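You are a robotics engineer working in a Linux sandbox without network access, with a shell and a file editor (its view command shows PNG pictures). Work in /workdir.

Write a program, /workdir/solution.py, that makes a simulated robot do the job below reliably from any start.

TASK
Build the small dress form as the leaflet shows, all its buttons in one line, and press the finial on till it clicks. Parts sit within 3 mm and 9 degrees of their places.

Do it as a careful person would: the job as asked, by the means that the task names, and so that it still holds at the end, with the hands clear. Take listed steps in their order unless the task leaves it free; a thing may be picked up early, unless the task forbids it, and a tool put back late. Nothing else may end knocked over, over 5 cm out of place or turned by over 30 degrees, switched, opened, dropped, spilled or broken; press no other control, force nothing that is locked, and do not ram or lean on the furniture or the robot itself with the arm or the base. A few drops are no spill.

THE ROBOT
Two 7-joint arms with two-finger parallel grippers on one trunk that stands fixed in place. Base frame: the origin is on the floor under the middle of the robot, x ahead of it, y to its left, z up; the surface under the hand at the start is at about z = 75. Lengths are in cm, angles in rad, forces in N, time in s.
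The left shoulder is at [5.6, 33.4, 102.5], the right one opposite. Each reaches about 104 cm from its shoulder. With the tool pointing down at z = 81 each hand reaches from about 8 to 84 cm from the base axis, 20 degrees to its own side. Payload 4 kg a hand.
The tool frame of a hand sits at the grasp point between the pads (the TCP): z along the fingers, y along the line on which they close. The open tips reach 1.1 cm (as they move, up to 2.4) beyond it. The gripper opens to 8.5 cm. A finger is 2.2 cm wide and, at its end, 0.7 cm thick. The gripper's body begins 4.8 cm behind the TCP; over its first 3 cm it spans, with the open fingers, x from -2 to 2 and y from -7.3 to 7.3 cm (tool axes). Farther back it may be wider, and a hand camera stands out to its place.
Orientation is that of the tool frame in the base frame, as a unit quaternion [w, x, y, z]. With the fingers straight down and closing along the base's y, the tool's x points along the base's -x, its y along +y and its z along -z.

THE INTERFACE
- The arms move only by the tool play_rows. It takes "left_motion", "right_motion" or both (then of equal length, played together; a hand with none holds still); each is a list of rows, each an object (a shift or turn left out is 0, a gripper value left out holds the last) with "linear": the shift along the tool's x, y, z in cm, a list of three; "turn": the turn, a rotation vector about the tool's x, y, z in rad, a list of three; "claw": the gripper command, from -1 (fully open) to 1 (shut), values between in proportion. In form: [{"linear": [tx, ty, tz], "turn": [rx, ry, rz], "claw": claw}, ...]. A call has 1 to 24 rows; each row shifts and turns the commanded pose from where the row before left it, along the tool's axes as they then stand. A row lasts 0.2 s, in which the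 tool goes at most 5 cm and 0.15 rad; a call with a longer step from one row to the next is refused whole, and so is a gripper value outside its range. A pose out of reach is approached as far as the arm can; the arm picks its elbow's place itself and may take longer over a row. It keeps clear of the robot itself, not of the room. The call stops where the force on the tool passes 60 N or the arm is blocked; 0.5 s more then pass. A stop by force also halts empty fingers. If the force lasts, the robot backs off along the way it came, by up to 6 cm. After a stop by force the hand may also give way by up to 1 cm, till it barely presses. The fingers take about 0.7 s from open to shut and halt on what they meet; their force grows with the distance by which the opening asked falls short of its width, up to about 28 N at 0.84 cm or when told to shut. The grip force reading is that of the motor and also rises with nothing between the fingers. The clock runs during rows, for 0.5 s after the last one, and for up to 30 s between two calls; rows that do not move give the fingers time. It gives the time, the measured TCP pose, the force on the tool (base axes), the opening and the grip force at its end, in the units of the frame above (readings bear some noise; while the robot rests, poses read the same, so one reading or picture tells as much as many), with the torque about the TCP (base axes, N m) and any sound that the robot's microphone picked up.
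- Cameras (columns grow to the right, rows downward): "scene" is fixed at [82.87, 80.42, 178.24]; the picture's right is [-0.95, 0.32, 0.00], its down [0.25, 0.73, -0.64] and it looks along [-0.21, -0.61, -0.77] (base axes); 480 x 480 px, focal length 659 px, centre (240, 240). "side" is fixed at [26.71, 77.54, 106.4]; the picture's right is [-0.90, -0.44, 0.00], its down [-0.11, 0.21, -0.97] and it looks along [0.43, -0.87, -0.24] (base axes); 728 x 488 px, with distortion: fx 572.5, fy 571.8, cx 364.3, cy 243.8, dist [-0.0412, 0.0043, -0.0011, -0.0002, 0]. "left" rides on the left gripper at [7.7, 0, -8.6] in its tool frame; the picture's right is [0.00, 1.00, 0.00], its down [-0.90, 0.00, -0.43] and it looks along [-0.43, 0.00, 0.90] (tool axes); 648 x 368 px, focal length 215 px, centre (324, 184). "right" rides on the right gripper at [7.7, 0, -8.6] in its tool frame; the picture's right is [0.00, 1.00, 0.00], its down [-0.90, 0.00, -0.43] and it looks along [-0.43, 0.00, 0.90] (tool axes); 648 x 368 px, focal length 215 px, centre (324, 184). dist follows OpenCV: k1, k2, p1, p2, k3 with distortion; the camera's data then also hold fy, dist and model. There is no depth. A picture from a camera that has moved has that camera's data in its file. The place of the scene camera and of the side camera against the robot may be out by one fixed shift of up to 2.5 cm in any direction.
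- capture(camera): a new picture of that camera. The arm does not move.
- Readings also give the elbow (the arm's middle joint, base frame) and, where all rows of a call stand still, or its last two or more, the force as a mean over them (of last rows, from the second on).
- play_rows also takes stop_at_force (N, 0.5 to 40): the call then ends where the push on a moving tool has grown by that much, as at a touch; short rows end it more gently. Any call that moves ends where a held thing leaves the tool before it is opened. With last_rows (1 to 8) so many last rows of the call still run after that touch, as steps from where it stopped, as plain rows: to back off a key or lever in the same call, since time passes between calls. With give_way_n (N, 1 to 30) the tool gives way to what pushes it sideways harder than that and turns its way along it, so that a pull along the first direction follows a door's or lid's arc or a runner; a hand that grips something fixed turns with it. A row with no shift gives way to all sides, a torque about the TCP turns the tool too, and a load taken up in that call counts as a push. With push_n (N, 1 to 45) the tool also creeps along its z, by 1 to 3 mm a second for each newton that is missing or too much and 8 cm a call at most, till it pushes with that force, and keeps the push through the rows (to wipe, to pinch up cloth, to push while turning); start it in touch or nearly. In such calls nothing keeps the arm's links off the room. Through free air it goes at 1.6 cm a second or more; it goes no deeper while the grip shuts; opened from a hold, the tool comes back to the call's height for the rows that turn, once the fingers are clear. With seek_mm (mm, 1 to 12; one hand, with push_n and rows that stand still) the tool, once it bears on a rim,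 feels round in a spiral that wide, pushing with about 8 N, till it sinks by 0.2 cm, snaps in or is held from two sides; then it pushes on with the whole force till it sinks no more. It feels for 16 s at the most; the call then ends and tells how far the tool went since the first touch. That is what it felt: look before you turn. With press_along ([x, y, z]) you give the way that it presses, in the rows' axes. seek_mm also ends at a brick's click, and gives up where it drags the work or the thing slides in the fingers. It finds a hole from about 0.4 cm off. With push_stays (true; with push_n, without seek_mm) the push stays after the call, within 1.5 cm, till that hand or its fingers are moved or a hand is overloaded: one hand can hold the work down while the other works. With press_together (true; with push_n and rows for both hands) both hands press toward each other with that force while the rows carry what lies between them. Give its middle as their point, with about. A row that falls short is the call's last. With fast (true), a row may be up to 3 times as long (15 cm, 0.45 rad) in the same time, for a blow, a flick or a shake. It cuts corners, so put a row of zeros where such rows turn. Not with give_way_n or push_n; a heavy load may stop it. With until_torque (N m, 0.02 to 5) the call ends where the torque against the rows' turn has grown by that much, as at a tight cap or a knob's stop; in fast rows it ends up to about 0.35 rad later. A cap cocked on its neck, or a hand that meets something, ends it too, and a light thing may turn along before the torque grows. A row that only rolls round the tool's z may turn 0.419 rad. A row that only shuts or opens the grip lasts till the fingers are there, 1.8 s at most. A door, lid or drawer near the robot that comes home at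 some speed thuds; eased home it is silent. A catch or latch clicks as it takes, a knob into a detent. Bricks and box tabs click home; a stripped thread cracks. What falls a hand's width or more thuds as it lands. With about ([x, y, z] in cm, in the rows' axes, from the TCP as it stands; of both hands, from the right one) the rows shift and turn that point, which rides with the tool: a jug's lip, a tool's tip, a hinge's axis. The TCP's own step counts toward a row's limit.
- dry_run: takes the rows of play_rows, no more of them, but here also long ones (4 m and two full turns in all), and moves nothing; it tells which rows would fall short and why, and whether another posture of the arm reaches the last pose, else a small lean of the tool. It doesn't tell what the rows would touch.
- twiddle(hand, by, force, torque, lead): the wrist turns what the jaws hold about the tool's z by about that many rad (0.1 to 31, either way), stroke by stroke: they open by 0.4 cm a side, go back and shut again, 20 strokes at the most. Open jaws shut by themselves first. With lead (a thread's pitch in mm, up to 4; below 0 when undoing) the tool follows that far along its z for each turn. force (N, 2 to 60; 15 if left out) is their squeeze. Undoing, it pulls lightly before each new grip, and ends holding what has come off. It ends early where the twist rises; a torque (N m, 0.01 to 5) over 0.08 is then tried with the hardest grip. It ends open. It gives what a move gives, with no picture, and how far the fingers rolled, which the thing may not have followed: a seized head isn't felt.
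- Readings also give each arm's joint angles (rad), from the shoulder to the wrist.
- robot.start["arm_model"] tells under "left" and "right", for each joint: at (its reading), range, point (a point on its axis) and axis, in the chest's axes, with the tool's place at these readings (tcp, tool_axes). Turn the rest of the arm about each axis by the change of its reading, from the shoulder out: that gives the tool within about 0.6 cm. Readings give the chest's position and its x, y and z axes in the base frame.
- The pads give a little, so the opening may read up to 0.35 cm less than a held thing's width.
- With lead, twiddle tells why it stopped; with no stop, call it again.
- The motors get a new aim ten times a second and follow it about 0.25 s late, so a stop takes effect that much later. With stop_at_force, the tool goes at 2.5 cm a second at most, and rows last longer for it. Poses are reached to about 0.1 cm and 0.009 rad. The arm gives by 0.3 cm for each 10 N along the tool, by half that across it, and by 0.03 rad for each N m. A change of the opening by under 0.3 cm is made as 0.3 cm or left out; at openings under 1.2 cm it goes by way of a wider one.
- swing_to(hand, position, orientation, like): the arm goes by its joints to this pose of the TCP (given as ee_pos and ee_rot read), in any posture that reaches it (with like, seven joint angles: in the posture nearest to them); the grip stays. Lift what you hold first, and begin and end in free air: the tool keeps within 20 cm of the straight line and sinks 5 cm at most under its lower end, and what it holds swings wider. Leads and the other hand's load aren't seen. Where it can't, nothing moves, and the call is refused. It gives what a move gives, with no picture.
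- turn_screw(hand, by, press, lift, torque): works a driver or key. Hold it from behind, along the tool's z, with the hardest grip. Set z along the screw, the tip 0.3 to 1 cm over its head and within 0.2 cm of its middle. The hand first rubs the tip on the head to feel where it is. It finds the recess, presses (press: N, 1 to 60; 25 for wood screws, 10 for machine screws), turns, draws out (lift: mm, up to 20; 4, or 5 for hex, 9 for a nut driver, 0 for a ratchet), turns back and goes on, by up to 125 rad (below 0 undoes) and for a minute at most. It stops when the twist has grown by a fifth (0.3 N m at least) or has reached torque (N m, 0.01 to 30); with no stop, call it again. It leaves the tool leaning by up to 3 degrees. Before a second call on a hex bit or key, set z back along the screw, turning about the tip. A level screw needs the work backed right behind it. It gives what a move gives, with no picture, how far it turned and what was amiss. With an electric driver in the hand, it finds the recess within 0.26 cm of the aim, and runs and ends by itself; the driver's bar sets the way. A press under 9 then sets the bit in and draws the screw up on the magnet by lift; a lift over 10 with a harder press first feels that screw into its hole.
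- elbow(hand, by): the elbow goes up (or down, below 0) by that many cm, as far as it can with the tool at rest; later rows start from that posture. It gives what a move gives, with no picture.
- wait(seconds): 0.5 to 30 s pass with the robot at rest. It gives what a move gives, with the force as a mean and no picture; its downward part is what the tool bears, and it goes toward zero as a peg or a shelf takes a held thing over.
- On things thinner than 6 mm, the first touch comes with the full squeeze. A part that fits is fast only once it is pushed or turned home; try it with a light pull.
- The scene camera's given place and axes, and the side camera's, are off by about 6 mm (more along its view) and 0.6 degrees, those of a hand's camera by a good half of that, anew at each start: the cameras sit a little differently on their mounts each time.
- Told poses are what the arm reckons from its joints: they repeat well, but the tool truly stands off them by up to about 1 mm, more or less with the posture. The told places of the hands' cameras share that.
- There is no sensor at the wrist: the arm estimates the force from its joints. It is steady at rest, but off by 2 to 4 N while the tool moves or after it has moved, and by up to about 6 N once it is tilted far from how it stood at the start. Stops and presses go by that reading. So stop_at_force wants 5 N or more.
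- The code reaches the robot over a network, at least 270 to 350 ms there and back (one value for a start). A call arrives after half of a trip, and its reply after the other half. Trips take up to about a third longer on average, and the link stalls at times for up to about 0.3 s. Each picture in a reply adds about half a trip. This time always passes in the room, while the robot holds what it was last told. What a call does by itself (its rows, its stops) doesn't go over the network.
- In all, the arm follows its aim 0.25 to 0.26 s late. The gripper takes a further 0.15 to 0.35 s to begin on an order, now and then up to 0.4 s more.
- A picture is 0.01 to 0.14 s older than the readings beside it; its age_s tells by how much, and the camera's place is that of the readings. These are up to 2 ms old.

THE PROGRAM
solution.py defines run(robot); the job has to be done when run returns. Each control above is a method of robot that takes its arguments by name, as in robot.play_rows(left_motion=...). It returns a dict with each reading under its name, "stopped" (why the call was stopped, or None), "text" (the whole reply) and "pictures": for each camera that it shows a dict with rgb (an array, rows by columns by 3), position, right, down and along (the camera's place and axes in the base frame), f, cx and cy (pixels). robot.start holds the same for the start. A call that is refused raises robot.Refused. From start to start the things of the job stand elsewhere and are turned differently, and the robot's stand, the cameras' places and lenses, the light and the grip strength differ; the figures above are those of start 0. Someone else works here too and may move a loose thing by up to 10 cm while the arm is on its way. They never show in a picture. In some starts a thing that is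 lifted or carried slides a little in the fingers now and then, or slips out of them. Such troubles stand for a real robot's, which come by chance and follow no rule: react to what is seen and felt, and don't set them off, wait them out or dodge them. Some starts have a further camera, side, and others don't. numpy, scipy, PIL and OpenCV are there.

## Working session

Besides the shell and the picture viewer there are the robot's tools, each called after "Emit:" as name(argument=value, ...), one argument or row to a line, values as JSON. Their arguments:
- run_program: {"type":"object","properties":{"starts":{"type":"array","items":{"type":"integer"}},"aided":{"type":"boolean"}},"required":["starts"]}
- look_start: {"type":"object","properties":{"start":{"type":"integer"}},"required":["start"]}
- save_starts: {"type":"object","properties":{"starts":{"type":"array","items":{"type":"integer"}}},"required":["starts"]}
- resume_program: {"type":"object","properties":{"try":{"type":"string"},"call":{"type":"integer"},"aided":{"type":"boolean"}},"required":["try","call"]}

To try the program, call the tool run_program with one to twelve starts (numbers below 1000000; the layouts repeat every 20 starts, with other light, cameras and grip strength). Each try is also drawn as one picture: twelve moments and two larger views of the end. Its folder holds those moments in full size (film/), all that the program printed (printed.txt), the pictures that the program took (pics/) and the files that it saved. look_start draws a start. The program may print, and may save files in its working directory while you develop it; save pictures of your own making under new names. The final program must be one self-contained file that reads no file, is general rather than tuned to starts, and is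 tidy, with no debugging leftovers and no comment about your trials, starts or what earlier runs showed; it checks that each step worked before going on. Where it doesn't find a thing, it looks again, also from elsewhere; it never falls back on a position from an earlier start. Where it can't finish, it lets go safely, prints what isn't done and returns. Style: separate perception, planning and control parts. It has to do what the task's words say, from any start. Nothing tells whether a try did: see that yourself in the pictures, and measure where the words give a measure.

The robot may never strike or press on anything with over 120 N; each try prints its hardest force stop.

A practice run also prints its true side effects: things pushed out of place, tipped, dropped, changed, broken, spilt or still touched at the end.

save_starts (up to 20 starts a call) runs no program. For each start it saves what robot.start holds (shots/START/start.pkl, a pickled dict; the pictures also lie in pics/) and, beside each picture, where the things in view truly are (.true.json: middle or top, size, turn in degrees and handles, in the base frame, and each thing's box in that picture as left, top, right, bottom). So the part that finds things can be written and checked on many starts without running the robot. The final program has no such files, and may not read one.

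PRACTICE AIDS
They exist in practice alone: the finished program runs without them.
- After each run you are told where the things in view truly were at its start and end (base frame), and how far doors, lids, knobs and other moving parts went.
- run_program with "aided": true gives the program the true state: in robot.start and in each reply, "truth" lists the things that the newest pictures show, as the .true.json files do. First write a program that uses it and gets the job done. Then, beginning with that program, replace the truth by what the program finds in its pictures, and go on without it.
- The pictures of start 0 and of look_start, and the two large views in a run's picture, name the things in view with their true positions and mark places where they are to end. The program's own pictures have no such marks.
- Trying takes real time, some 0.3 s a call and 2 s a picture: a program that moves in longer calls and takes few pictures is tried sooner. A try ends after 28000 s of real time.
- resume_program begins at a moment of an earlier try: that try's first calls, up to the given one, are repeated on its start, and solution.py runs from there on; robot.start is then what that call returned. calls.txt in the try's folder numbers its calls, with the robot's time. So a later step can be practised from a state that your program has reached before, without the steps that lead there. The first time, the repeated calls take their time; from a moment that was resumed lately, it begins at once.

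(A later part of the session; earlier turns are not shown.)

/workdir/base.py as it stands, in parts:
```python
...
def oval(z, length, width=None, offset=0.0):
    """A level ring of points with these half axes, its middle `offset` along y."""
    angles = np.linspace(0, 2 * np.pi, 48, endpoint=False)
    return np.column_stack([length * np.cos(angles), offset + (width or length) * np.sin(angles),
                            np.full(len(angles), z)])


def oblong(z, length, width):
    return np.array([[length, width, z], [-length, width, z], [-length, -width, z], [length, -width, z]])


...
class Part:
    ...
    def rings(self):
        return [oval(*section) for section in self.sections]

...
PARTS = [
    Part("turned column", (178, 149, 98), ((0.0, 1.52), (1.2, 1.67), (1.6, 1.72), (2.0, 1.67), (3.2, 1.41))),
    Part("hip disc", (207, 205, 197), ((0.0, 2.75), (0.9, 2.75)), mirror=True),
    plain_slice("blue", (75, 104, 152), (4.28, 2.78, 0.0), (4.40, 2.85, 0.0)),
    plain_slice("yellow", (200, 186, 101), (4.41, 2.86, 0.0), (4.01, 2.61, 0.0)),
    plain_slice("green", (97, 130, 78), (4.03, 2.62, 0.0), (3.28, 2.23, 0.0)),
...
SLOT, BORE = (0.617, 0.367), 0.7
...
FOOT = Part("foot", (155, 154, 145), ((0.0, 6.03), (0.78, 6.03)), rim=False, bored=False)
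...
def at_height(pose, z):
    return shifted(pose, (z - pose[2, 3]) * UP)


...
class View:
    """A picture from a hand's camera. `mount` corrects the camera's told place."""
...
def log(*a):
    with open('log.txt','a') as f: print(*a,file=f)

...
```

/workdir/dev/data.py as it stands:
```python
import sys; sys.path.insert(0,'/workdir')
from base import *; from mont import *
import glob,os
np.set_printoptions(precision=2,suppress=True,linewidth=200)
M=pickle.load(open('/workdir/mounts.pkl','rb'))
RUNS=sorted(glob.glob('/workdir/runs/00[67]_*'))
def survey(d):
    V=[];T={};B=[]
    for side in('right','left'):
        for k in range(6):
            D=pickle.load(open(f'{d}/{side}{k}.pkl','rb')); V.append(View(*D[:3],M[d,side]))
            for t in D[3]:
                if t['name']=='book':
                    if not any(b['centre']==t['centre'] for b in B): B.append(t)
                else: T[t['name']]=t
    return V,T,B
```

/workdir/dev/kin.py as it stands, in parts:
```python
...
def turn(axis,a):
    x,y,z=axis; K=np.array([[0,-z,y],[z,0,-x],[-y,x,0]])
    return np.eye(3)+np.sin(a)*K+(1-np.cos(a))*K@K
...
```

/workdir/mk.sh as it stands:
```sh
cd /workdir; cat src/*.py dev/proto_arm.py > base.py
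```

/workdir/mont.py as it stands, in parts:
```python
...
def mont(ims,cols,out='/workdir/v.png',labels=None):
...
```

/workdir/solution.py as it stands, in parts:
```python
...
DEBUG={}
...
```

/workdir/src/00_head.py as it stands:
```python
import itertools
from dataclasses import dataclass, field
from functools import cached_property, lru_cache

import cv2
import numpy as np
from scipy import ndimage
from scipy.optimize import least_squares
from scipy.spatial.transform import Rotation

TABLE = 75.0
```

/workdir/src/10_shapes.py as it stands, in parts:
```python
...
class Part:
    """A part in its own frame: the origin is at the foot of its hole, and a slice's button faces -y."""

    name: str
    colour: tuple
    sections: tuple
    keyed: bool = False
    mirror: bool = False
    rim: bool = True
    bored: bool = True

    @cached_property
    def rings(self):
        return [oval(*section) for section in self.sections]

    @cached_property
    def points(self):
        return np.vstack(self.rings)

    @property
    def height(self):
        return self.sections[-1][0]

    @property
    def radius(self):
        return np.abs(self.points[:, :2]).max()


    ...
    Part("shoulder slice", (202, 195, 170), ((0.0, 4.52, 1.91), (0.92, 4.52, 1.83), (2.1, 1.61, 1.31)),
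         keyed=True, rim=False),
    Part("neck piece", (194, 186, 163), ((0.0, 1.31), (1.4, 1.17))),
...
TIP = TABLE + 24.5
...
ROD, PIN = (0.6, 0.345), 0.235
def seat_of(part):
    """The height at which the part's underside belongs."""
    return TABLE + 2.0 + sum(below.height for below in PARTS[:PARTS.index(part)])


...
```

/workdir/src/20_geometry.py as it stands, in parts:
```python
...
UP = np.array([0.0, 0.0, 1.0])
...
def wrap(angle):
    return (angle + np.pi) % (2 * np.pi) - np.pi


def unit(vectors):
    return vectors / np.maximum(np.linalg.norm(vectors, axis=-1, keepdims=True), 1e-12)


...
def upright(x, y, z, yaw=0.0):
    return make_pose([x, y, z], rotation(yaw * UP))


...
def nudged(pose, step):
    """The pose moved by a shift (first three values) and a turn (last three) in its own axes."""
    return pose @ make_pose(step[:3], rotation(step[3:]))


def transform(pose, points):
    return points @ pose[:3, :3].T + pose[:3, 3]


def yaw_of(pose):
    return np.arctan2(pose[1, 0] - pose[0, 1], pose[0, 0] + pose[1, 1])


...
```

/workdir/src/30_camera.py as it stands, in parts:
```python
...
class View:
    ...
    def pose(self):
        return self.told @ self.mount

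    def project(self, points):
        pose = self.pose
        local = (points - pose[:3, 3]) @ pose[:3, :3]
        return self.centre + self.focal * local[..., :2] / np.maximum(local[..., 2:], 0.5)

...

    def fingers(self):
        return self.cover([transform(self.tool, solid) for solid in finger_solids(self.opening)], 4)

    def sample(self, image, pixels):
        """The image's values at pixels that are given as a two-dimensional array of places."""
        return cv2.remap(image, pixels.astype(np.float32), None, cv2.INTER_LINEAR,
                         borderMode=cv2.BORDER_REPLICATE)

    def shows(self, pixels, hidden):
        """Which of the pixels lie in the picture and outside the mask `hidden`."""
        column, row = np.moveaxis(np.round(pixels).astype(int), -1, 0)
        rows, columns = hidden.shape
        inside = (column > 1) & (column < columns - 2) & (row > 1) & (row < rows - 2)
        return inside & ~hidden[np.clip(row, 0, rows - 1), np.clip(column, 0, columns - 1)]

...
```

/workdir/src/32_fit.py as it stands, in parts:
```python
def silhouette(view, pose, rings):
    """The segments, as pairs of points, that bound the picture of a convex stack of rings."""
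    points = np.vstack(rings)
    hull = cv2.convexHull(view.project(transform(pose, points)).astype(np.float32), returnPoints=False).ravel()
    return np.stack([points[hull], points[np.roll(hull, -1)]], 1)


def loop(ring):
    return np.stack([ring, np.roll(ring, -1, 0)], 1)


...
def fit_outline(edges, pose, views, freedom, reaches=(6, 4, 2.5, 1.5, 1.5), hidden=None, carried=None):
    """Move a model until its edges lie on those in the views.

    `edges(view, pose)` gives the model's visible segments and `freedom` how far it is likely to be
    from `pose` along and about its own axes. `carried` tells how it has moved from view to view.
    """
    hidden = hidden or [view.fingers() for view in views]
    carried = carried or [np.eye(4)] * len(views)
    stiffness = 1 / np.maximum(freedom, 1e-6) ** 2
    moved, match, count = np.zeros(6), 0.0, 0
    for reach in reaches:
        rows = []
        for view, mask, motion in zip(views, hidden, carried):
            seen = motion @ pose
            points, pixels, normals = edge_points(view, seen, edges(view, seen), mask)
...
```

View /workdir/v.png

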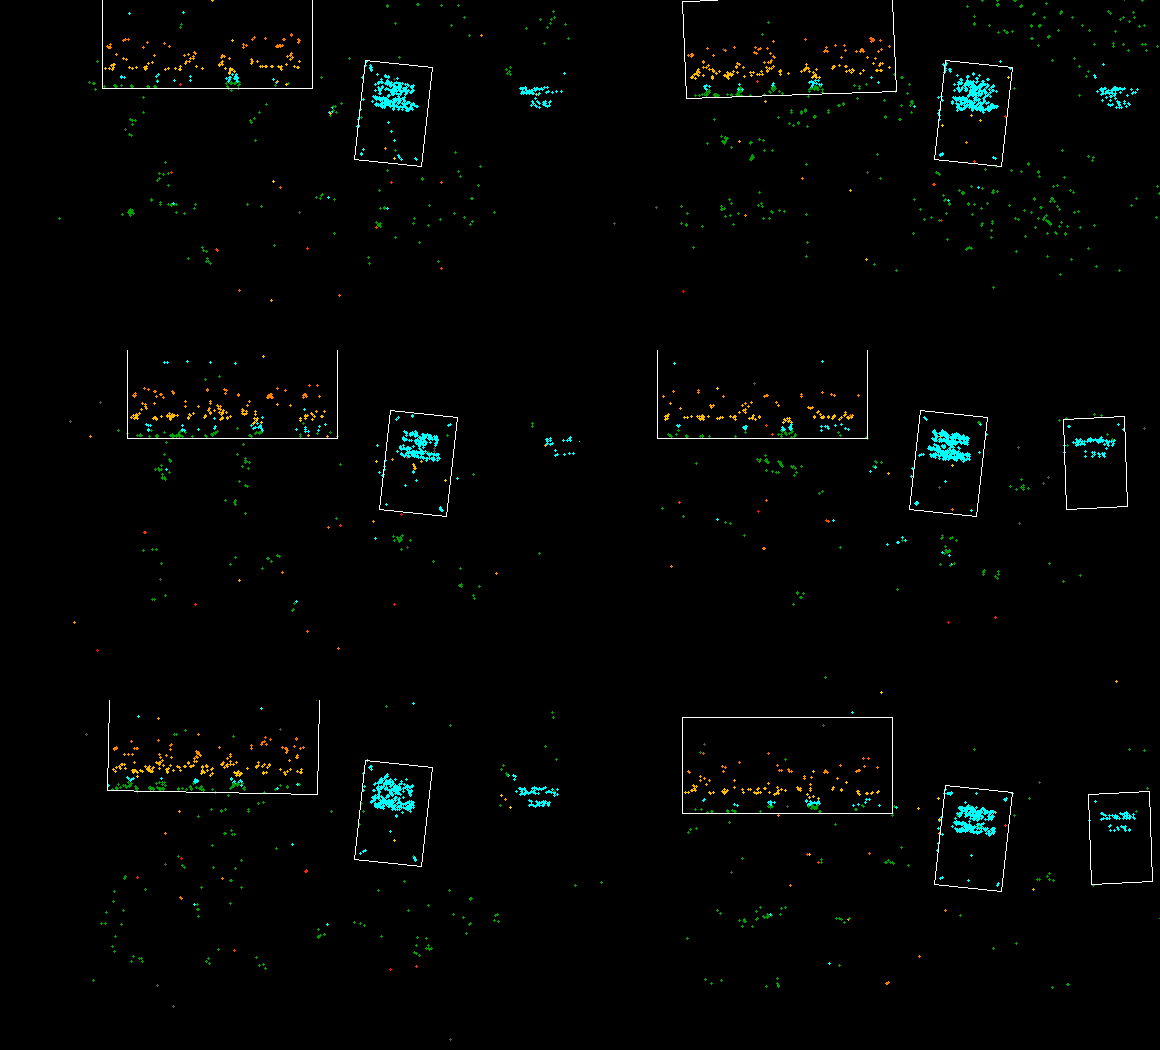

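```bash
cd /workdir && cat > src/33_find.py <<'E'


def part_edges(part, view, pose):
    """The edges of a part that show in a view. A mirror-like wall shows none of its own."""
    top = len(part.points) - len(part.rings[-1])
    segments = []
    if not part.mirror:
        outline = silhouette(view, pose, part.rings)
        on_rim = np.all(outline[:, :, 2] == part.height, axis=1) & part.rim
        segments.append(outline[~on_rim])
    if part.rim:
        segments.append(loop(part.points[top:]))
    if part.bored:
        segments.append(loop(oblong(part.height, *SLOT) if part.keyed else oval(part.height, BORE)))
    return np.vstack(segments)


def tone(rgb):
    """Two hues and a brightness, each in units of how much it varies with light and camera."""
    red, green, blue = np.moveaxis(np.log(np.asarray(rgb, np.float32) + 8), -1, 0)
    return np.stack([(red - green) / 0.12, (blue - green) / 0.16, (red + green + blue) / 0.9], -1)


def likeness(rgb, colour):
    return np.exp(-0.5 * np.sum((tone(rgb) - tone(colour)) ** 2, -1))


def colour_map(views, colour, level):
    """How much each cell of the grid, taken to lie at this level, looks like the colour."""
    points = np.dstack([GRID, np.broadcast_to(level, GRID.shape[:2])]).astype(np.float32)
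    total, weights = np.zeros(GRID.shape[:2]), np.full(GRID.shape[:2], 1e-9)
    for view in views:
        pixels = view.project(points)
        weight = view.shows(pixels, view.fingers) / np.sum((points - view.pose[:3, 3]) ** 2, -1) ** 2
        total += weight * likeness(view.sample(view.smooth, pixels), colour)
        weights += weight
    return total / weights


def disc(radius):
    return cv2.getStructuringElement(cv2.MORPH_ELLIPSE, (2 * round(radius / CELL) + 1,) * 2)


def blobs(part, views, allowed, count):
    """Poses at which a patch of the part's colour and size stands out, the clearest first."""
    level = colour_map(views, part.colour, TABLE + 0.8 * part.height)
    inner, outer = disc(np.ptp(part.points[:, 1]) / 2), disc(part.radius + 1.5)
    outer = outer - np.pad(disc(part.radius + 0.6), (len(outer) - len(disc(part.radius + 0.6))) // 2)
    score = cv2.filter2D(level, -1, inner / inner.sum()) - 1.5 * cv2.filter2D(level, -1, outer / outer.sum())
    score = np.where(allowed, score, 0.0)
    for _ in range(count):
        peak = np.unravel_index(np.argmax(score), score.shape)
        if score[peak] < 0.03:
            return
        near = np.linalg.norm(GRID - GRID[peak], axis=2) < part.radius + 0.6
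        score[near] = 0.0
        middle = np.average(GRID[near], 0, level[near] ** 2)
        spread = np.cov(GRID[near].T, aweights=level[near] ** 2)
        yield upright(*middle, TABLE, 0.5 * np.arctan2(2 * spread[0, 1], spread[0, 0] - spread[1, 1]))


def nearest_views(views, point, count=5):
    showing = [view for view in views if view.shows(view.project(point), view.fingers)]
    return sorted(showing, key=lambda view: np.linalg.norm(view.pose[:3, 3] - point))[:count]


def fit_lying(part, pose, views, reaches=(8, 5, 3, 2, 1.5)):
    """Fit a part that stands on the table."""
    freedom = np.array([1.0, 1.0, 0.03, 0.0, 0.0, 0.3 * part.keyed])
    return fit_outline(partial(part_edges, part), pose, views, freedom, reaches)


def colour_match(part, pose, views):
    ring = transform(pose, 0.5 * (part.rings[-1] + oval(part.height, BORE if part.bored else 0.3)))
    return np.mean([likeness(view.sample(view.smooth, view.project(ring)[None]), part.colour) for view in views])


def button_contrast(part, pose, views):
    """How strongly a spot stands out from the wall where this pose puts the button."""
    bottom, top = (ring[36] for ring in part.rings[:2])
    normal = unit(np.cross([1.0, 0.0, 0.0], top - bottom))
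    wall = bottom + (top - bottom) * part.height / 2 / top[2]
    spots = wall + [[0.0, -0.2, 0.0], [-1.0, 0.08, 0.0], [1.0, 0.08, 0.0]]
    total = weights = 1e-6
    for view in views:
        sight = view.pose[:3, 3] - transform(pose, wall)
        facing = unit(sight) @ pose[:3, :3] @ normal
        pixels = view.project(transform(pose, spots))
        if facing > -0.1 and view.shows(pixels, view.fingers).all():
            spot, *sides = np.log(view.sample(view.smooth, pixels[None])[0, :, 2] + 20)
            weight = (facing + 0.1) / (sight @ sight)
            total += weight * (min(sides) - spot if part.rim is False else spot - max(sides))
            weights += weight
    return total / weights if weights > 1e-5 else 0.0
E
cat >> src/20_geometry.py <<'E'


CELL = 0.3
GRID = np.stack(np.meshgrid(np.arange(25, 105, CELL), np.arange(-66, 66, CELL), indexing="ij"), -1)


def cells(points):
    """Row and column of the grid's cell under each point."""
    index = np.round((points[..., :2] - GRID[0, 0]) / CELL).astype(int)
    return tuple(np.moveaxis(np.clip(index, 0, np.array(GRID.shape[:2]) - 1), -1, 0))
E
sed -i 's/^from functools import.*/from functools import cached_property, lru_cache, partial/' src/00_head.py
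sed -i 's/    def fingers(self):/    @cached_property\n    def fingers(self):/' src/30_camera.py
sed -i 's/view.fingers()/view.fingers/' src/32_fit.py; sh mk.sh
cat >> dev/data.py <<'E'
NAME={p.name:p.name for p in PARTS}; NAME.update({'shoulder slice':'cream shoulder slice','finial':'top finial','foot':'dress form foot'})
E
cat > t.py <<'E'
from dev.data import *
import collections
R=collections.defaultdict(list)
for d in RUNS:
    V,T,B=survey(d); t0=time.time()
    for p in PARTS+[FOOT]:
        t=T[NAME[p.name]]; good=None; bad=0
        for i,po in enumerate(blobs(p,V,np.ones(GRID.shape[:2],bool),4)):
            W=nearest_views(V,po[:3,3]+UP)
            if not W: continue
            fs=[fit_lying(p,nudged(po,[0,0,0,0,0,a]),W) for a in ([0,np.pi] if p.keyed else [0])]
            ok=np.linalg.norm(po[:2,3]-t['centre'][:2])<1.5
            f=max(fs,key=lambda f:f.match); c=colour_match(p,f.pose,W)
            if ok:
                good=(i,f.match,c)
                if p.keyed:
                    fs.sort(key=lambda f:abs(wrap(yaw_of(f.pose)-np.radians(t['yaw']))))
                    good+=(fs[0].match-fs[1].match,button_contrast(p,fs[0].pose,V),button_contrast(p,fs[1].pose,V),abs(np.degrees(wrap(yaw_of(fs[0].pose)-np.radians(t['yaw'])))))
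            else: bad=max(bad,f.match*c**.5)
        if good is None: print('MISS',d,p.name); continue
        R[p.name].append((good[1]*good[2]**.5,bad)+good)
print(time.time()-t0)
for n,r in R.items(): print('%-15s'%n,np.min(r,0),np.max(r,0))
E
python t.py
```

```text
MISS /workdir/runs/006_start1 turned column
MISS /workdir/runs/006_start6 turned column
MISS /workdir/runs/007_start24 turned column
MISS /workdir/runs/007_start31 orange slice
4.279212951660156
turned column   [0.46 0.17 0.   0.64 0.52] [0.79 0.23 3.   0.87 0.85]
hip disc        [0.57 0.14 0.   0.66 0.7 ] [0.91 0.3  0.   0.94 0.99]
blue slice      [ 0.54  0.    0.    0.71  0.52 -0.01  0.2  -0.63  0.03] [ 0.84  0.03  0.    0.89  0.95  0.02  0.53 -0.11  0.67]
yellow slice    [ 0.54  0.09  0.    0.69  0.32 -0.01  0.26 -0.38  0.01] [0.95 0.4  1.   0.98 0.93 0.01 0.72 0.09 1.09]
green slice     [ 0.53  0.    0.    0.62  0.48 -0.01  0.46 -0.2   0.03] [0.82 0.06 0.   0.93 0.9  0.01 0.93 0.09 1.87]
pink slice      [ 0.62  0.11  0.    0.68  0.76 -0.   -0.1  -0.62  0.11] [ 0.93  0.26  0.    0.95  0.98  0.01  0.46 -0.1   3.33]
purple slice    [ 0.52  0.    0.    0.71  0.53  0.03 -0.6  -0.82  0.21] [0.84 0.1  0.   0.91 0.94 0.17 0.67 0.   1.37]
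orange slice    [ 0.58  0.09  0.    0.62  0.64  0.02 -0.47 -0.93  0.17] [0.81 0.3  0.   0.91 0.89 0.18 1.07 0.   2.57]
teal slice      [ 0.48  0.15  0.    0.69  0.49  0.07  0.15 -0.22  0.06] [ 0.85  0.25  0.    0.92  0.93  0.24  0.38 -0.03  0.76]
red slice       [ 0.56  0.    0.    0.61  0.5   0.01  0.79 -0.11  0.02] [0.83 0.83 1.   0.89 0.9  0.2  1.11 0.11 0.76]
shoulder slice  [ 0.62  0.16  0.    0.64  0.72 -0.01  0.24  0.09  0.02] [0.9  0.26 0.   0.91 0.98 0.01 0.64 0.51 0.63]
neck piece      [0.46 0.2  0.   0.55 0.69] [0.85 0.31 3.   0.89 0.98]
neck ring       [0.36 0.07 0.   0.71 0.21] [0.82 0.18 2.   0.97 0.79]
finial          [0.57 0.16 0.   0.67 0.46] [0.81 0.31 2.   0.93 0.88]
foot            [0.52 0.06 0.   0.58 0.58] [0.78 0.26 0.   0.84 0.9 ]
```

```bash
cd /workdir && cat > t.py <<'E'
from dev.data import *
ims=[]
for p in (PARTS[5],PARTS[10],PARTS[6]):
  for d in (RUNS[4],RUNS[7]):
    V,T,B=survey(d); t=T[NAME[p.name]]; po=upright(*t['centre'][:2],75,np.radians(t['yaw']))
    W=nearest_views(V,po[:3,3],6); po=fit_lying(p,po,W).pose
    bottom, top = (ring[36] for ring in p.rings[:2]); wall = bottom + (top - bottom) * p.height / 2 / top[2]
    for v in (W+W)[:6]:
        u=v.project(po[:3,3]+[0,0,1]); r=28; sc=200/(2*r)
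        im=cv2.resize(cv2.getRectSubPix(v.rgb,(2*r,2*r),(float(u[0]),float(u[1]))),(200,200),interpolation=cv2.INTER_CUBIC)[:,:,::-1].copy()
        for q in v.project(transform(po,wall+[[0.0, -0.2, 0.0], [-1.0, 0.08, 0.0], [1.0, 0.08, 0.0]])):
            q=(q-u)*sc+99.5; cv2.circle(im,(int(q[0]*8),int(q[1]*8)),4,(0,255,0),-1,cv2.LINE_AA,3)
        ims.append(im)
mont(ims,6)
E
python t.py
```

```text
(no output)
```

View /workdir/v.png

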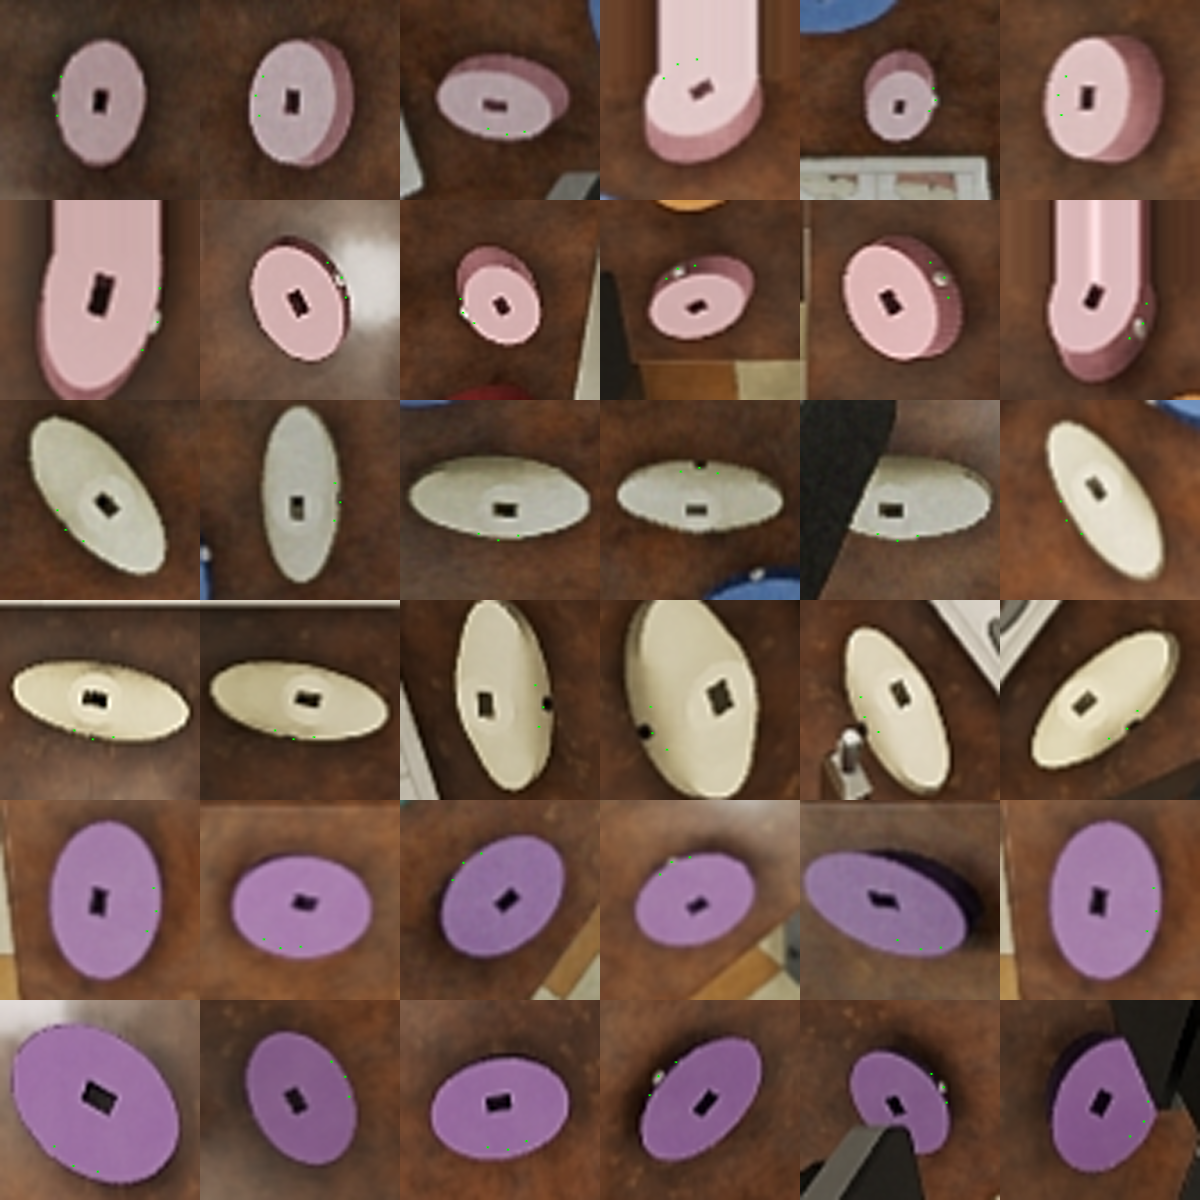

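```bash
cd /workdir && cat > t.py <<'E'
from dev.data import *
import collections
DB=[]
for d in RUNS:
    V,T,B=survey(d)
    for p in PARTS:
        if not p.keyed: continue
        t=T[NAME[p.name]]; po=upright(*t['centre'][:2],75,np.radians(t['yaw']))
        W=nearest_views(V,po[:3,3],5); f=fit_lying(p,po,W)
        if f.match>.55: DB.append((p,f.pose,V,0))
        for fn in glob.glob(f'{d}/{NAME[p.name].replace(" ","_")}_*_0.pkl'):
            side=fn.split('_')[-2]; C=[View(*pickle.load(open(fn[:-5]+f'{k}.pkl','rb'))[:3],M[d,side]) for k in range(6)]
            f=fit_lying(p,po,C,(10,8,5,3,2,1.5))
            if f.match>.55: DB.append((p,f.pose,C,1))
ims=[]
for p in PARTS:
    if not p.keyed: continue
    for lo,hi in((-.15,.15),(.15,.4),(.4,1)):
      for flip in(0,1):
        acc=[]
        for q,po,V,c in DB:
            if q is not p: continue
            po=nudged(po,[0,0,0,0,0,np.pi*flip])
            b,t=(r[36] for r in p.rings[:2]); n=unit(np.cross([1.,0,0],t-b)); w=b+(t-b)*min(.8/t[2],.55)+[0,-.15,0]
            for v in V:
                s=unit(v.pose[:3,3]-transform(po,w))@po[:3,:3]
                if not lo<s@n<hi: continue
                e1=unit(np.array([1.,0,0])-s*s[0]); e2=np.cross(s,e1)
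                g=np.linspace(-1.5,1.5,61); P=w+g[None,:,None]*e1+g[::-1,None,None]*e2
                px=v.project(transform(po,P))
                if v.shows(px,v.fingers).all(): acc.append(v.sample(v.smooth,px))
        ims.append(up(np.mean(acc,0)[:,:,::-1].astype(np.uint8),2) if acc else np.zeros((122,122,3),np.uint8))
        ims[-1][60:62,60:62]=(0,255,0)
mont(ims,6)
pickle.dump([(p.name,po,[(v.rgb,v.told,v.mount,v.tool,v.opening,v.focal,v.centre) for v in V] if c else RUNS.index([d for d in RUNS][0]),c) for p,po,V,c in DB[:0]],open('/tmp/x.pkl','wb'))
E
python t.py
```

```text
(no output)
```

View /workdir/v.png

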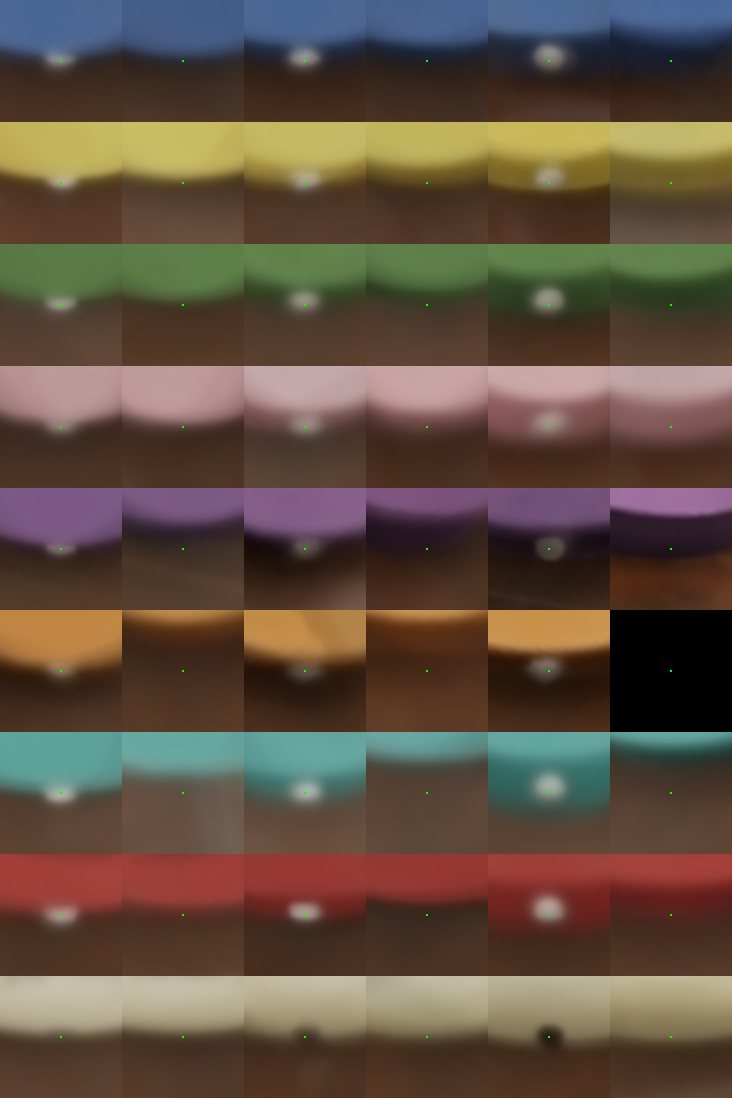

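```bash
cd /workdir && python - <<'E'
s=open('src/33_find.py').read()
i=s.index('def button_contrast')
s=s[:i]+'''def button_contrasts(part, pose, views):
    """For each view of the spot where this pose puts the button: its contrast, and the view's worth."""
    bottom, top = part.rings[:2]
    front = [36, 34, 38] if part.radius < 3.5 else [36, 35, 37]
    wall = (bottom[front] + top[front]) / 2
    wall[1:] = wall[0] + (wall[1:] - wall[0]) * [0.75 / abs(wall[1, 0]), (0.75 / wall[1, 0]) ** 2, 0.0]
    normal = pose[:3, :3] @ unit(np.cross([1.0, 0.0, 0.0], top[36] - bottom[36]))
    results = []
    for view in views:
        sight = view.pose[:3, 3] - transform(pose, wall[0])
        across = unit(np.cross(pose[:3, 0], sight))
        spots = transform(pose, wall - [0.0, 0.12, 0.0]) + np.linspace(-0.2, 0.2, 5)[:, None, None] * across
        pixels = view.project(spots)
        if view.shows(pixels, view.fingers).all():
            shade = np.log(view.sample(view.smooth, pixels).min(-1) + 30) * (1 if part.rim else -1)
            results.append((np.max(shade[:, 0] - shade[:, 1:].max(1)), unit(sight) @ normal, np.linalg.norm(sight)))
    return results
'''
open('src/33_find.py','w').write(s)
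E
sh mk.sh; cat > t.py <<'E'
from dev.data import *
import collections
R=collections.defaultdict(list)
for d in RUNS:
    V,T,B=survey(d)
    for p in PARTS:
        if not p.keyed: continue
        t=T[NAME[p.name]]; po=upright(*t['centre'][:2],75,np.radians(t['yaw']))
        W=nearest_views(V,po[:3,3],5); f=fit_lying(p,po,W); L=[]
        if f.match>.55: L.append((f.pose,V))
        for fn in glob.glob(f'{d}/{NAME[p.name].replace(" ","_")}_*_0.pkl'):
            side=fn.split('_')[-2]; C=[View(*pickle.load(open(fn[:-5]+f'{k}.pkl','rb'))[:3],M[d,side]) for k in range(6)]
            f=fit_lying(p,po,C,(10,8,5,3,2,1.5))
            if f.match>.55: L.append((f.pose,C))
        for po,W in L:
            for flip in (0,1): R[p.name,flip]+=button_contrasts(p,nudged(po,[0,0,0,0,0,np.pi*flip]),W)
for p in PARTS:
    if not p.keyed: continue
    print(p.name)
    for dlo,dhi in((0,25),(25,55)):
      out=''
      for lo,hi in((-.2,0),(0,.15),(.15,.4),(.4,1)):
        for flip in (0,1):
            r=np.array(R[p.name,flip]); r=r[(r[:,1]>lo)&(r[:,1]<hi)&(r[:,2]>dlo)&(r[:,2]<dhi),0]
            out+=(' | ' if not flip else ' / ')+('%2d %5.2f %5.2f'%(len(r),np.percentile(r,10 if not flip else 50),np.percentile(r,50 if not flip else 95)) if len(r) else ' '*14)
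      print(out)
E
python t.py
```

```text
blue slice
 |  6  0.71  0.83 /  9  0.03  0.06 |  4  0.91  0.99 /  4  0.01  0.04 |  6  1.04  1.12 /  8 -0.01  0.03 |  5  1.04  1.07 /               
 | 15  0.36  0.48 / 14 -0.01  0.02 |  7  0.37  0.56 /  8  0.01  0.02 | 21  0.74  0.92 /  9 -0.00  0.04 |  6  0.65  0.99 /               
yellow slice
 |  6  0.57  1.05 /  4  0.02  0.10 |  2  1.20  1.20 /  5  0.04  0.08 |  2  0.68  0.73 /  1 -0.01 -0.01 |  3  0.82  0.85 /  3  0.01  0.04
 | 11  0.43  0.61 /  9 -0.01  0.00 |  8  0.56  0.71 /  9  0.06  0.12 | 11  0.58  0.69 / 12 -0.03  0.04 |  5  0.70  0.89 / 23 -0.01  0.06
green slice
 |  8  0.77  1.30 /  5  0.03  0.15 |  7  0.52  0.95 /  8  0.01  0.11 |  1  1.03  1.03 /  3 -0.05 -0.03 |  8  0.83  0.87 /  6 -0.02 -0.01
 | 14  0.35  0.61 / 10 -0.01  0.01 | 10  0.19  0.69 / 13 -0.03  0.02 | 21  0.53  0.76 / 16 -0.01  0.05 | 11  0.78  0.96 / 22 -0.02  0.03
pink slice
 |  3  0.58  0.73 /  5  0.00  0.12 |  3  0.80  1.00 /  2 -0.00  0.00 |                /                |  2  0.42  0.43 /  3 -0.01  0.04
 | 15  0.13  0.34 / 10 -0.04  0.02 |  7 -0.06  0.48 / 11 -0.06  0.08 | 17  0.30  0.46 / 13 -0.07  0.05 | 17  0.28  0.40 / 21 -0.02  0.03
purple slice
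 |  5  0.86  1.21 /  5 -0.00  0.03 |                /                |                /  1  0.02  0.02 |  1  0.84  0.84 /  2 -0.03 -0.01
 |  9  0.08  0.20 /  9  0.00  0.04 |  4  0.66  0.85 /  6 -0.03  0.01 |  2  0.89  1.00 /  2  0.02  0.02 |                /               
orange slice
 |  1  1.36  1.36 /  1  0.05  0.05 |  1  1.11  1.11 /                |                /                |                /               
 | 11  0.04  0.58 / 14  0.00  0.04 |  4  1.00  1.09 /  7 -0.01  0.06 |  2  0.77  0.81 /  6  0.01  0.05 |                /               
teal slice
 |  3  0.70  1.00 /  3 -0.08  0.02 |  2  0.87  0.93 /  1 -0.03 -0.03 |  1  0.96  0.96 /  4 -0.01  0.01 |  6  0.80  0.93 /  3  0.02  0.04
 |  2  0.28  0.53 /  8 -0.02  0.03 | 11  0.48  0.60 /  8 -0.05  0.03 | 18  0.45  0.63 / 21 -0.03  0.02 | 37  0.60  0.80 / 30 -0.03  0.05
red slice
 |  6  0.64  1.02 /  6 -0.01  0.01 |  7  0.13  0.78 /  8 -0.01  0.02 | 17  0.73  1.01 / 16 -0.01  0.07 | 13  0.90  1.05 / 12  0.01  0.06
 |  6  0.52  0.82 / 10 -0.00  0.06 |  7  0.77  1.05 /  9  0.00  0.04 | 12  0.78  1.07 / 10 -0.00  0.06 | 28  0.85  1.03 / 25  0.00  0.03
shoulder slice
 |  4 -0.05 -0.00 /  2  0.06  0.08 |  3  0.30  0.52 /  5  0.13  0.29 |  3  0.33  0.81 /  3  0.03  0.06 |  6  0.89  1.03 /  4  0.01  0.03
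 | 22 -0.02  0.02 / 17  0.01  0.09 | 18  0.07  0.21 / 20  0.02  0.09 | 12  0.16  0.39 / 11  0.01  0.05 | 12  0.38  0.80 / 11 -0.00  0.03
```

```bash
cd /workdir && python - <<'E'
s=open('src/33_find.py').read()
i=s.index('def button_contrasts')
s=s[:i]+'''def button_votes(part, pose, views):
    """The views that show a button where this pose puts it, less those that show a bare wall there."""
    bottom, top = part.rings[:2]
    wall = (bottom + top)[[36, 34, 38]] / 2
    share = 0.75 / abs(wall[1, 0])
    wall = wall[0] + (wall - wall[0]) * [share, share ** 2, 0.0] - [0.0, 0.12, 0.0]
    normal = pose[:3, :3] @ unit(np.cross([1.0, 0.0, 0.0], top[36] - bottom[36]))
    brighter, least_facing = (-1, 0.2) if part.dark_button else (1, -0.1)
    votes = 0.0
    for view in views:
        sight = view.pose[:3, 3] - transform(pose, wall[0])
        across = np.linspace(-0.2, 0.2, 5)[:, None, None] * unit(np.cross(pose[:3, 0], sight))
        pixels = view.project(transform(pose, wall) + across)
        if unit(sight) @ normal > least_facing and np.linalg.norm(sight) < 55 and view.shows(pixels, view.fingers).all():
            shade = brighter * np.log(view.sample(view.smooth, pixels).min(-1) + 30)
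            votes += np.clip(np.max(shade[:, 0] - shade[:, 1:].max(1)) / 0.16 - 1, -1, 1)
    return votes


def facing_of(part, pose, views):
    """The slice's pose with its button on the side where the views have it, and how sure that is."""
    middle = part.points.mean(0) * [0, 2, 0]
    turned = nudged(pose, [*middle, 0.0, 0.0, np.pi])
    fits = [fit_lying(part, start, nearest_views(views, pose[:3, 3]), (3, 2, 1.5)) for start in (pose, turned)]
    scores = [button_votes(part, fit.pose, views) + 20 * fit.match * np.any(middle > 0.01) for fit in fits]
    return fits[np.argmax(scores)].pose, np.ptp(scores)


def find_lying(part, views, allowed):
    """The pose of a part on the table, or None."""
    best, best_score = None, 0.36
    for pose in blobs(part, views, allowed, 8):
        near = nearest_views(views, pose[:3, 3] + UP)
        if near:
            fit = fit_lying(part, pose, near)
            score = fit.match * np.sqrt(colour_match(part, fit.pose, near))
            if score > best_score:
                best, best_score = fit.pose, score
            if score > 0.55:
                break
    DEBUG[part.name]=best_score
    return best


def footprint(part, pose, margin=0.0):
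    """A mask of the cells under a part."""
    mask = np.zeros(GRID.shape[:2], np.uint8)
    row, column = cells(transform(pose, part.points))
    cv2.fillConvexPoly(mask, cv2.convexHull(np.column_stack([column, row]).astype(np.int32)), 1)
    return cv2.dilate(mask, disc(margin)) > 0


def find_parts(parts, views, allowed):
    """The poses of those parts that the views show beyond doubt. Large ones are sought first."""
    found = {}
    for part in sorted(parts, key=lambda part: -part.radius):
        pose = find_lying(part, views, allowed)
        if pose is not None:
            allowed = allowed & ~footprint(part, pose, 0.6)
            pose, sureness = facing_of(part, pose, views) if part.keyed else (pose, np.inf)
            DEBUG['sure',part.name]=sureness
            if sureness > 1.5:
                found[part] = pose
    return found


def stand_edges(built, view, pose):
    """The edges of the foot, of the bare length of the rod and of the uppermost part on it."""
    stack = (seat_of(built[-1]) + built[-1].height if built else seat_of(PARTS[0])) - TIP
    base = np.array([0.0, 0.0, TABLE - TIP])
    segments = [silhouette(view, pose, [ring + base for ring in FOOT.rings]),
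                silhouette(view, pose, [oval(-1.15, PIN), oval(-0.15, PIN)])]
    if stack < -2.0:
        shoulder = oblong(-1.65, *ROD)
        rod = silhouette(view, pose, [oblong(stack, *ROD), shoulder, oblong(-1.15, 0.25, 0.25)])
        segments.append(rod[(rod[:, 0, 2] != rod[:, 1, 2]) | (rod[:, 0, 2] == shoulder[0, 2])])
        eye = (view.pose[:3, 3] - pose[:3, 3]) @ pose[:3, :3]
        segments.append(loop(shoulder)[unit(loop(shoulder).mean(1) * [1, 1, 0]) @ unit(eye) > 0.15])
    return np.vstack(segments)


def fit_stand(built, pose, views, reaches=(4, 2.5, 1.5, 1.5), turn=0.1, hidden=None):
    freedom = np.array([0.5, 0.5, 0.03, 0.002, 0.002, turn])
    return fit_outline(partial(stand_edges, built), pose, views, freedom, reaches, hidden)


def find_stand(views, built=()):
    """The pose of the stand, or None. Which way its rod's wide side points is known up to half a turn."""
    foot = find_lying(FOOT, views, np.ones(GRID.shape[:2], bool))
    if foot is None:
        return None
    near = nearest_views(views, foot[:3, 3] + 20 * UP, 8)
    fits = [fit_stand(built, upright(*foot[:2, 3], TIP, yaw), near) for yaw in np.linspace(0, np.pi, 8, endpoint=False)]
    DEBUG['fits']=[(round(f.match,2),round(np.degrees(yaw_of(f.pose))%180)) for f in fits]
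    return fit_stand(built, max(fits, key=lambda fit: fit.match).pose, near, (2, 1.5, 1.5)).pose


def flat_surfaces(points):
    """The planes, as (slope along x, slope along y, height at the origin), that many points lie on."""
    chance = np.random.default_rng(0)
    while len(points) >= 15:
        terms = np.column_stack([points[:, :2], np.ones(len(points))])
        trials = [np.linalg.lstsq(terms[three], points[three, 2], rcond=None)[0]
                  for three in chance.integers(len(points), size=(300, 3))]
        on = max((np.abs(terms @ plane - points[:, 2]) < 0.4 for plane in trials if np.hypot(*plane[:2]) < 4), key=np.sum)
        if on.sum() < 15:
            return
        yield np.linalg.lstsq(terms[on], points[on, 2], rcond=None)[0], points[on]
        points = points[~on]


def find_clutter(views, points, table_colour):
    """A height map of the other things on the table: the leaning leaflet and the flat books."""
    heights = np.full(GRID.shape[:2], TABLE)
    surfaces = flat_surfaces(points[(points[:, 2] > TABLE + 3.5) & (points[:, 2] < TABLE + 30)])
    for plane, features in sorted(surfaces, key=lambda surface: -np.hypot(*surface[0][:2])):
        level = np.clip(GRID @ plane[:2] + plane[2], TABLE, TABLE + 30)
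        seeds = np.zeros(GRID.shape[:2], np.uint8)
        seeds[cells(features)] = 1
        solid = ((colour_map(views, table_colour, level) < 0.15) & (level > TABLE)
                 & (ndimage.distance_transform_edt(1 - seeds) * CELL < 20)
                 & (cv2.dilate(np.uint8(heights > TABLE), disc(4)) == 0))
        solid = cv2.morphologyEx(cv2.morphologyEx(np.uint8(solid), cv2.MORPH_CLOSE, disc(0.6)), cv2.MORPH_OPEN, np.ones((25, 25)))
        labels, count = ndimage.label(ndimage.binary_fill_holes(solid))
        seeded = np.bincount(labels[cells(features)], minlength=count + 1) >= 4
        heights = np.where(seeded[labels] & (labels > 0), level, heights)
    return heights
'''
s=s.replace("20 * fit.match * np.any(middle > 0.01)","20 * fit.match * (abs(middle[1]) > 0.01)")
open('src/33_find.py','w').write(s)
s=open('src/10_shapes.py').read()
s=s.replace("    mirror: bool = False\n","    dark_button: bool = False\n    mirror: bool = False\n").replace("keyed=True, rim=False)","keyed=True, dark_button=True, rim=False)")
open('src/10_shapes.py','w').write(s)
E
echo "DEBUG={}" >> dev/proto_arm.py; sh mk.sh; cat > t.py <<'E'
from dev.data import *
import collections
R=collections.defaultdict(list); P=pickle.load(open('cloud.pkl','rb')); ims=[]
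for d in RUNS:
    V,T,B=survey(d); t0=time.time()
    S=find_stand(V); t=T['dress form foot']; t1=time.time()
    F=find_parts(PARTS,V,~footprint(FOOT,at_height(S,75),.6)); t2=time.time()
    H=find_clutter(V,P[d],(85,56,39))
    print(d[-7:],S[:3,3]-t['centre']-[0,0,12.25],np.degrees(wrap(2*(yaw_of(S)-np.radians(t['yaw'])))/2).round(1),sorted(DEBUG['fits'])[::-1][:4],np.round([t1-t0,t2-t1,time.time()-t2],1))
    for p in PARTS:
        t=T[NAME[p.name]]
        if p not in F: print('  MISS',p.name,DEBUG[p.name]); continue
        c=transform(F[p],(p.points.max(0)+p.points.min(0))/2)
        R[p.name].append((DEBUG[p.name],DEBUG['sure',p.name],np.linalg.norm(c[:2]-t['centre'][:2]),abs(np.degrees(wrap(yaw_of(F[p])-np.radians(t['yaw']))))*p.keyed))
    im=cv2.applyColorMap(np.uint8(np.clip((H-75)*8.5,0,255)),cv2.COLORMAP_TURBO)
    for p in F: im[footprint(p,F[p])]=p.colour[::-1]
    for b in B+[T['dress form leaflet']]:
        q=transform(upright(*b['centre'],np.radians(b['yaw'])),oblong(0,b['size'][0]/2,b['size'][1]/2)); cv2.polylines(im,[np.int32(np.c_[cells(q)[::-1]])],True,(255,255,255))
    ims.append(im[::-1,::-1])
for n,r in R.items(): print('%-15s'%n,np.min(r,0),np.max(r,0))
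mont(ims[1:],3)
E
python t.py
```

```text
_start0 [ 0.01 -0.09  0.05] 18.1 [(np.float64(0.82), 108), (np.float64(0.81), 172), (np.float64(0.81), 89), (np.float64(0.8), 159)] [0.3 2.5 0.6]
  MISS shoulder slice 0.645537008478792
_start1 [-0.05  0.04  0.1 ] -0.3 [(np.float64(0.81), 6), (np.float64(0.81), 4), (np.float64(0.72), 140), (np.float64(0.71), 138)] [0.3 2.1 0.3]
  MISS turned column 0.36
start13 [0.08 0.1  0.07] -3.0 [(np.float64(0.76), 166), (np.float64(0.75), 163), (np.float64(0.63), 134), (np.float64(0.62), 19)] [0.2 2.2 0.3]
_start6 [0.13 0.08 0.05] -1.2 [(np.float64(0.79), 90), (np.float64(0.75), 95), (np.float64(0.64), 73), (np.float64(0.6), 30)] [0.3 2.1 0.5]
start20 [-0.02 -0.02  0.13] -0.1 [(np.float64(0.69), 84), (np.float64(0.68), 87), (np.float64(0.66), 116), (np.float64(0.65), 119)] [0.3 2.  0.3]
start23 [ 0.   -0.02  0.07] -45.2 [(np.float64(0.63), 124), (np.float64(0.62), 173), (np.float64(0.62), 115), (np.float64(0.61), 166)] [0.3 2.1 0.5]
start24 [ 0.1  -0.1   0.05] 75.0 [(np.float64(0.68), 114), (np.float64(0.68), 95), (np.float64(0.67), 118), (np.float64(0.67), 40)] [0.3 2.1 0.4]
start25 [0.04 0.15 0.07] 0.7 [(np.float64(0.68), 81), (np.float64(0.68), 80), (np.float64(0.59), 140), (np.float64(0.59), 136)] [0.4 2.2 0.4]
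start29 [0.07 0.16 0.04] -2.2 [(np.float64(0.66), 85), (np.float64(0.63), 81), (np.float64(0.59), 68), (np.float64(0.54), 120)] [0.3 2.2 0.5]
start31 [0.09 0.13 0.09] 1.7 [(np.float64(0.73), 176), (np.float64(0.73), 176), (np.float64(0.69), 7), (np.float64(0.63), 139)] [0.3 2.3 0.2]
start35 [ 0.1  -0.1   0.08] 3.6 [(np.float64(0.77), 3), (np.float64(0.76), 167), (np.float64(0.76), 13), (np.float64(0.72), 21)] [0.3 2.1 0.5]
start37 [-0.07  0.12  0.11] 0.7 [(np.float64(0.67), 106), (np.float64(0.66), 102), (np.float64(0.65), 112), (np.float64(0.63), 68)] [0.3 2.  0.4]
start39 [ 0.04 -0.05  0.04] 0.8 [(np.float64(0.79), 97), (np.float64(0.75), 104), (np.float64(0.69), 114), (np.float64(0.6), 170)] [0.4 2.1 0.3]
turned column   [0.46  inf 0.05 0.  ] [0.79  inf 0.15 0.  ]
hip disc        [0.57  inf 0.01 0.  ] [0.91  inf 0.23 0.  ]
blue slice      [0.54 3.   0.02 0.01] [0.84 7.77 0.23 0.64]
yellow slice    [0.54 4.   0.03 0.02] [0.94 7.63 0.21 0.88]
green slice     [0.53 4.75 0.04 0.  ] [ 0.81 10.    0.22  1.68]
pink slice      [0.62 5.62 0.04 0.07] [0.93 9.8  0.22 3.37]
purple slice    [0.52 1.94 0.01 0.26] [0.83 7.55 0.21 1.32]
orange slice    [0.42 2.62 0.02 0.18] [0.81 6.43 0.22 2.52]
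teal slice      [0.39 9.58 0.06 0.01] [ 0.82 16.45  0.19  0.75]
red slice       [0.52 5.58 0.03 0.02] [ 0.76 11.9   0.19  0.73]
neck piece      [0.46  inf 0.04 0.  ] [0.85  inf 0.21 0.  ]
neck ring       [0.36  inf 0.02 0.  ] [0.82  inf 0.21 0.  ]
finial          [0.57  inf 0.04 0.  ] [0.81  inf 0.17 0.  ]
shoulder slice  [0.62 1.78 0.04 0.02] [0.9  5.   0.2  0.62]
```

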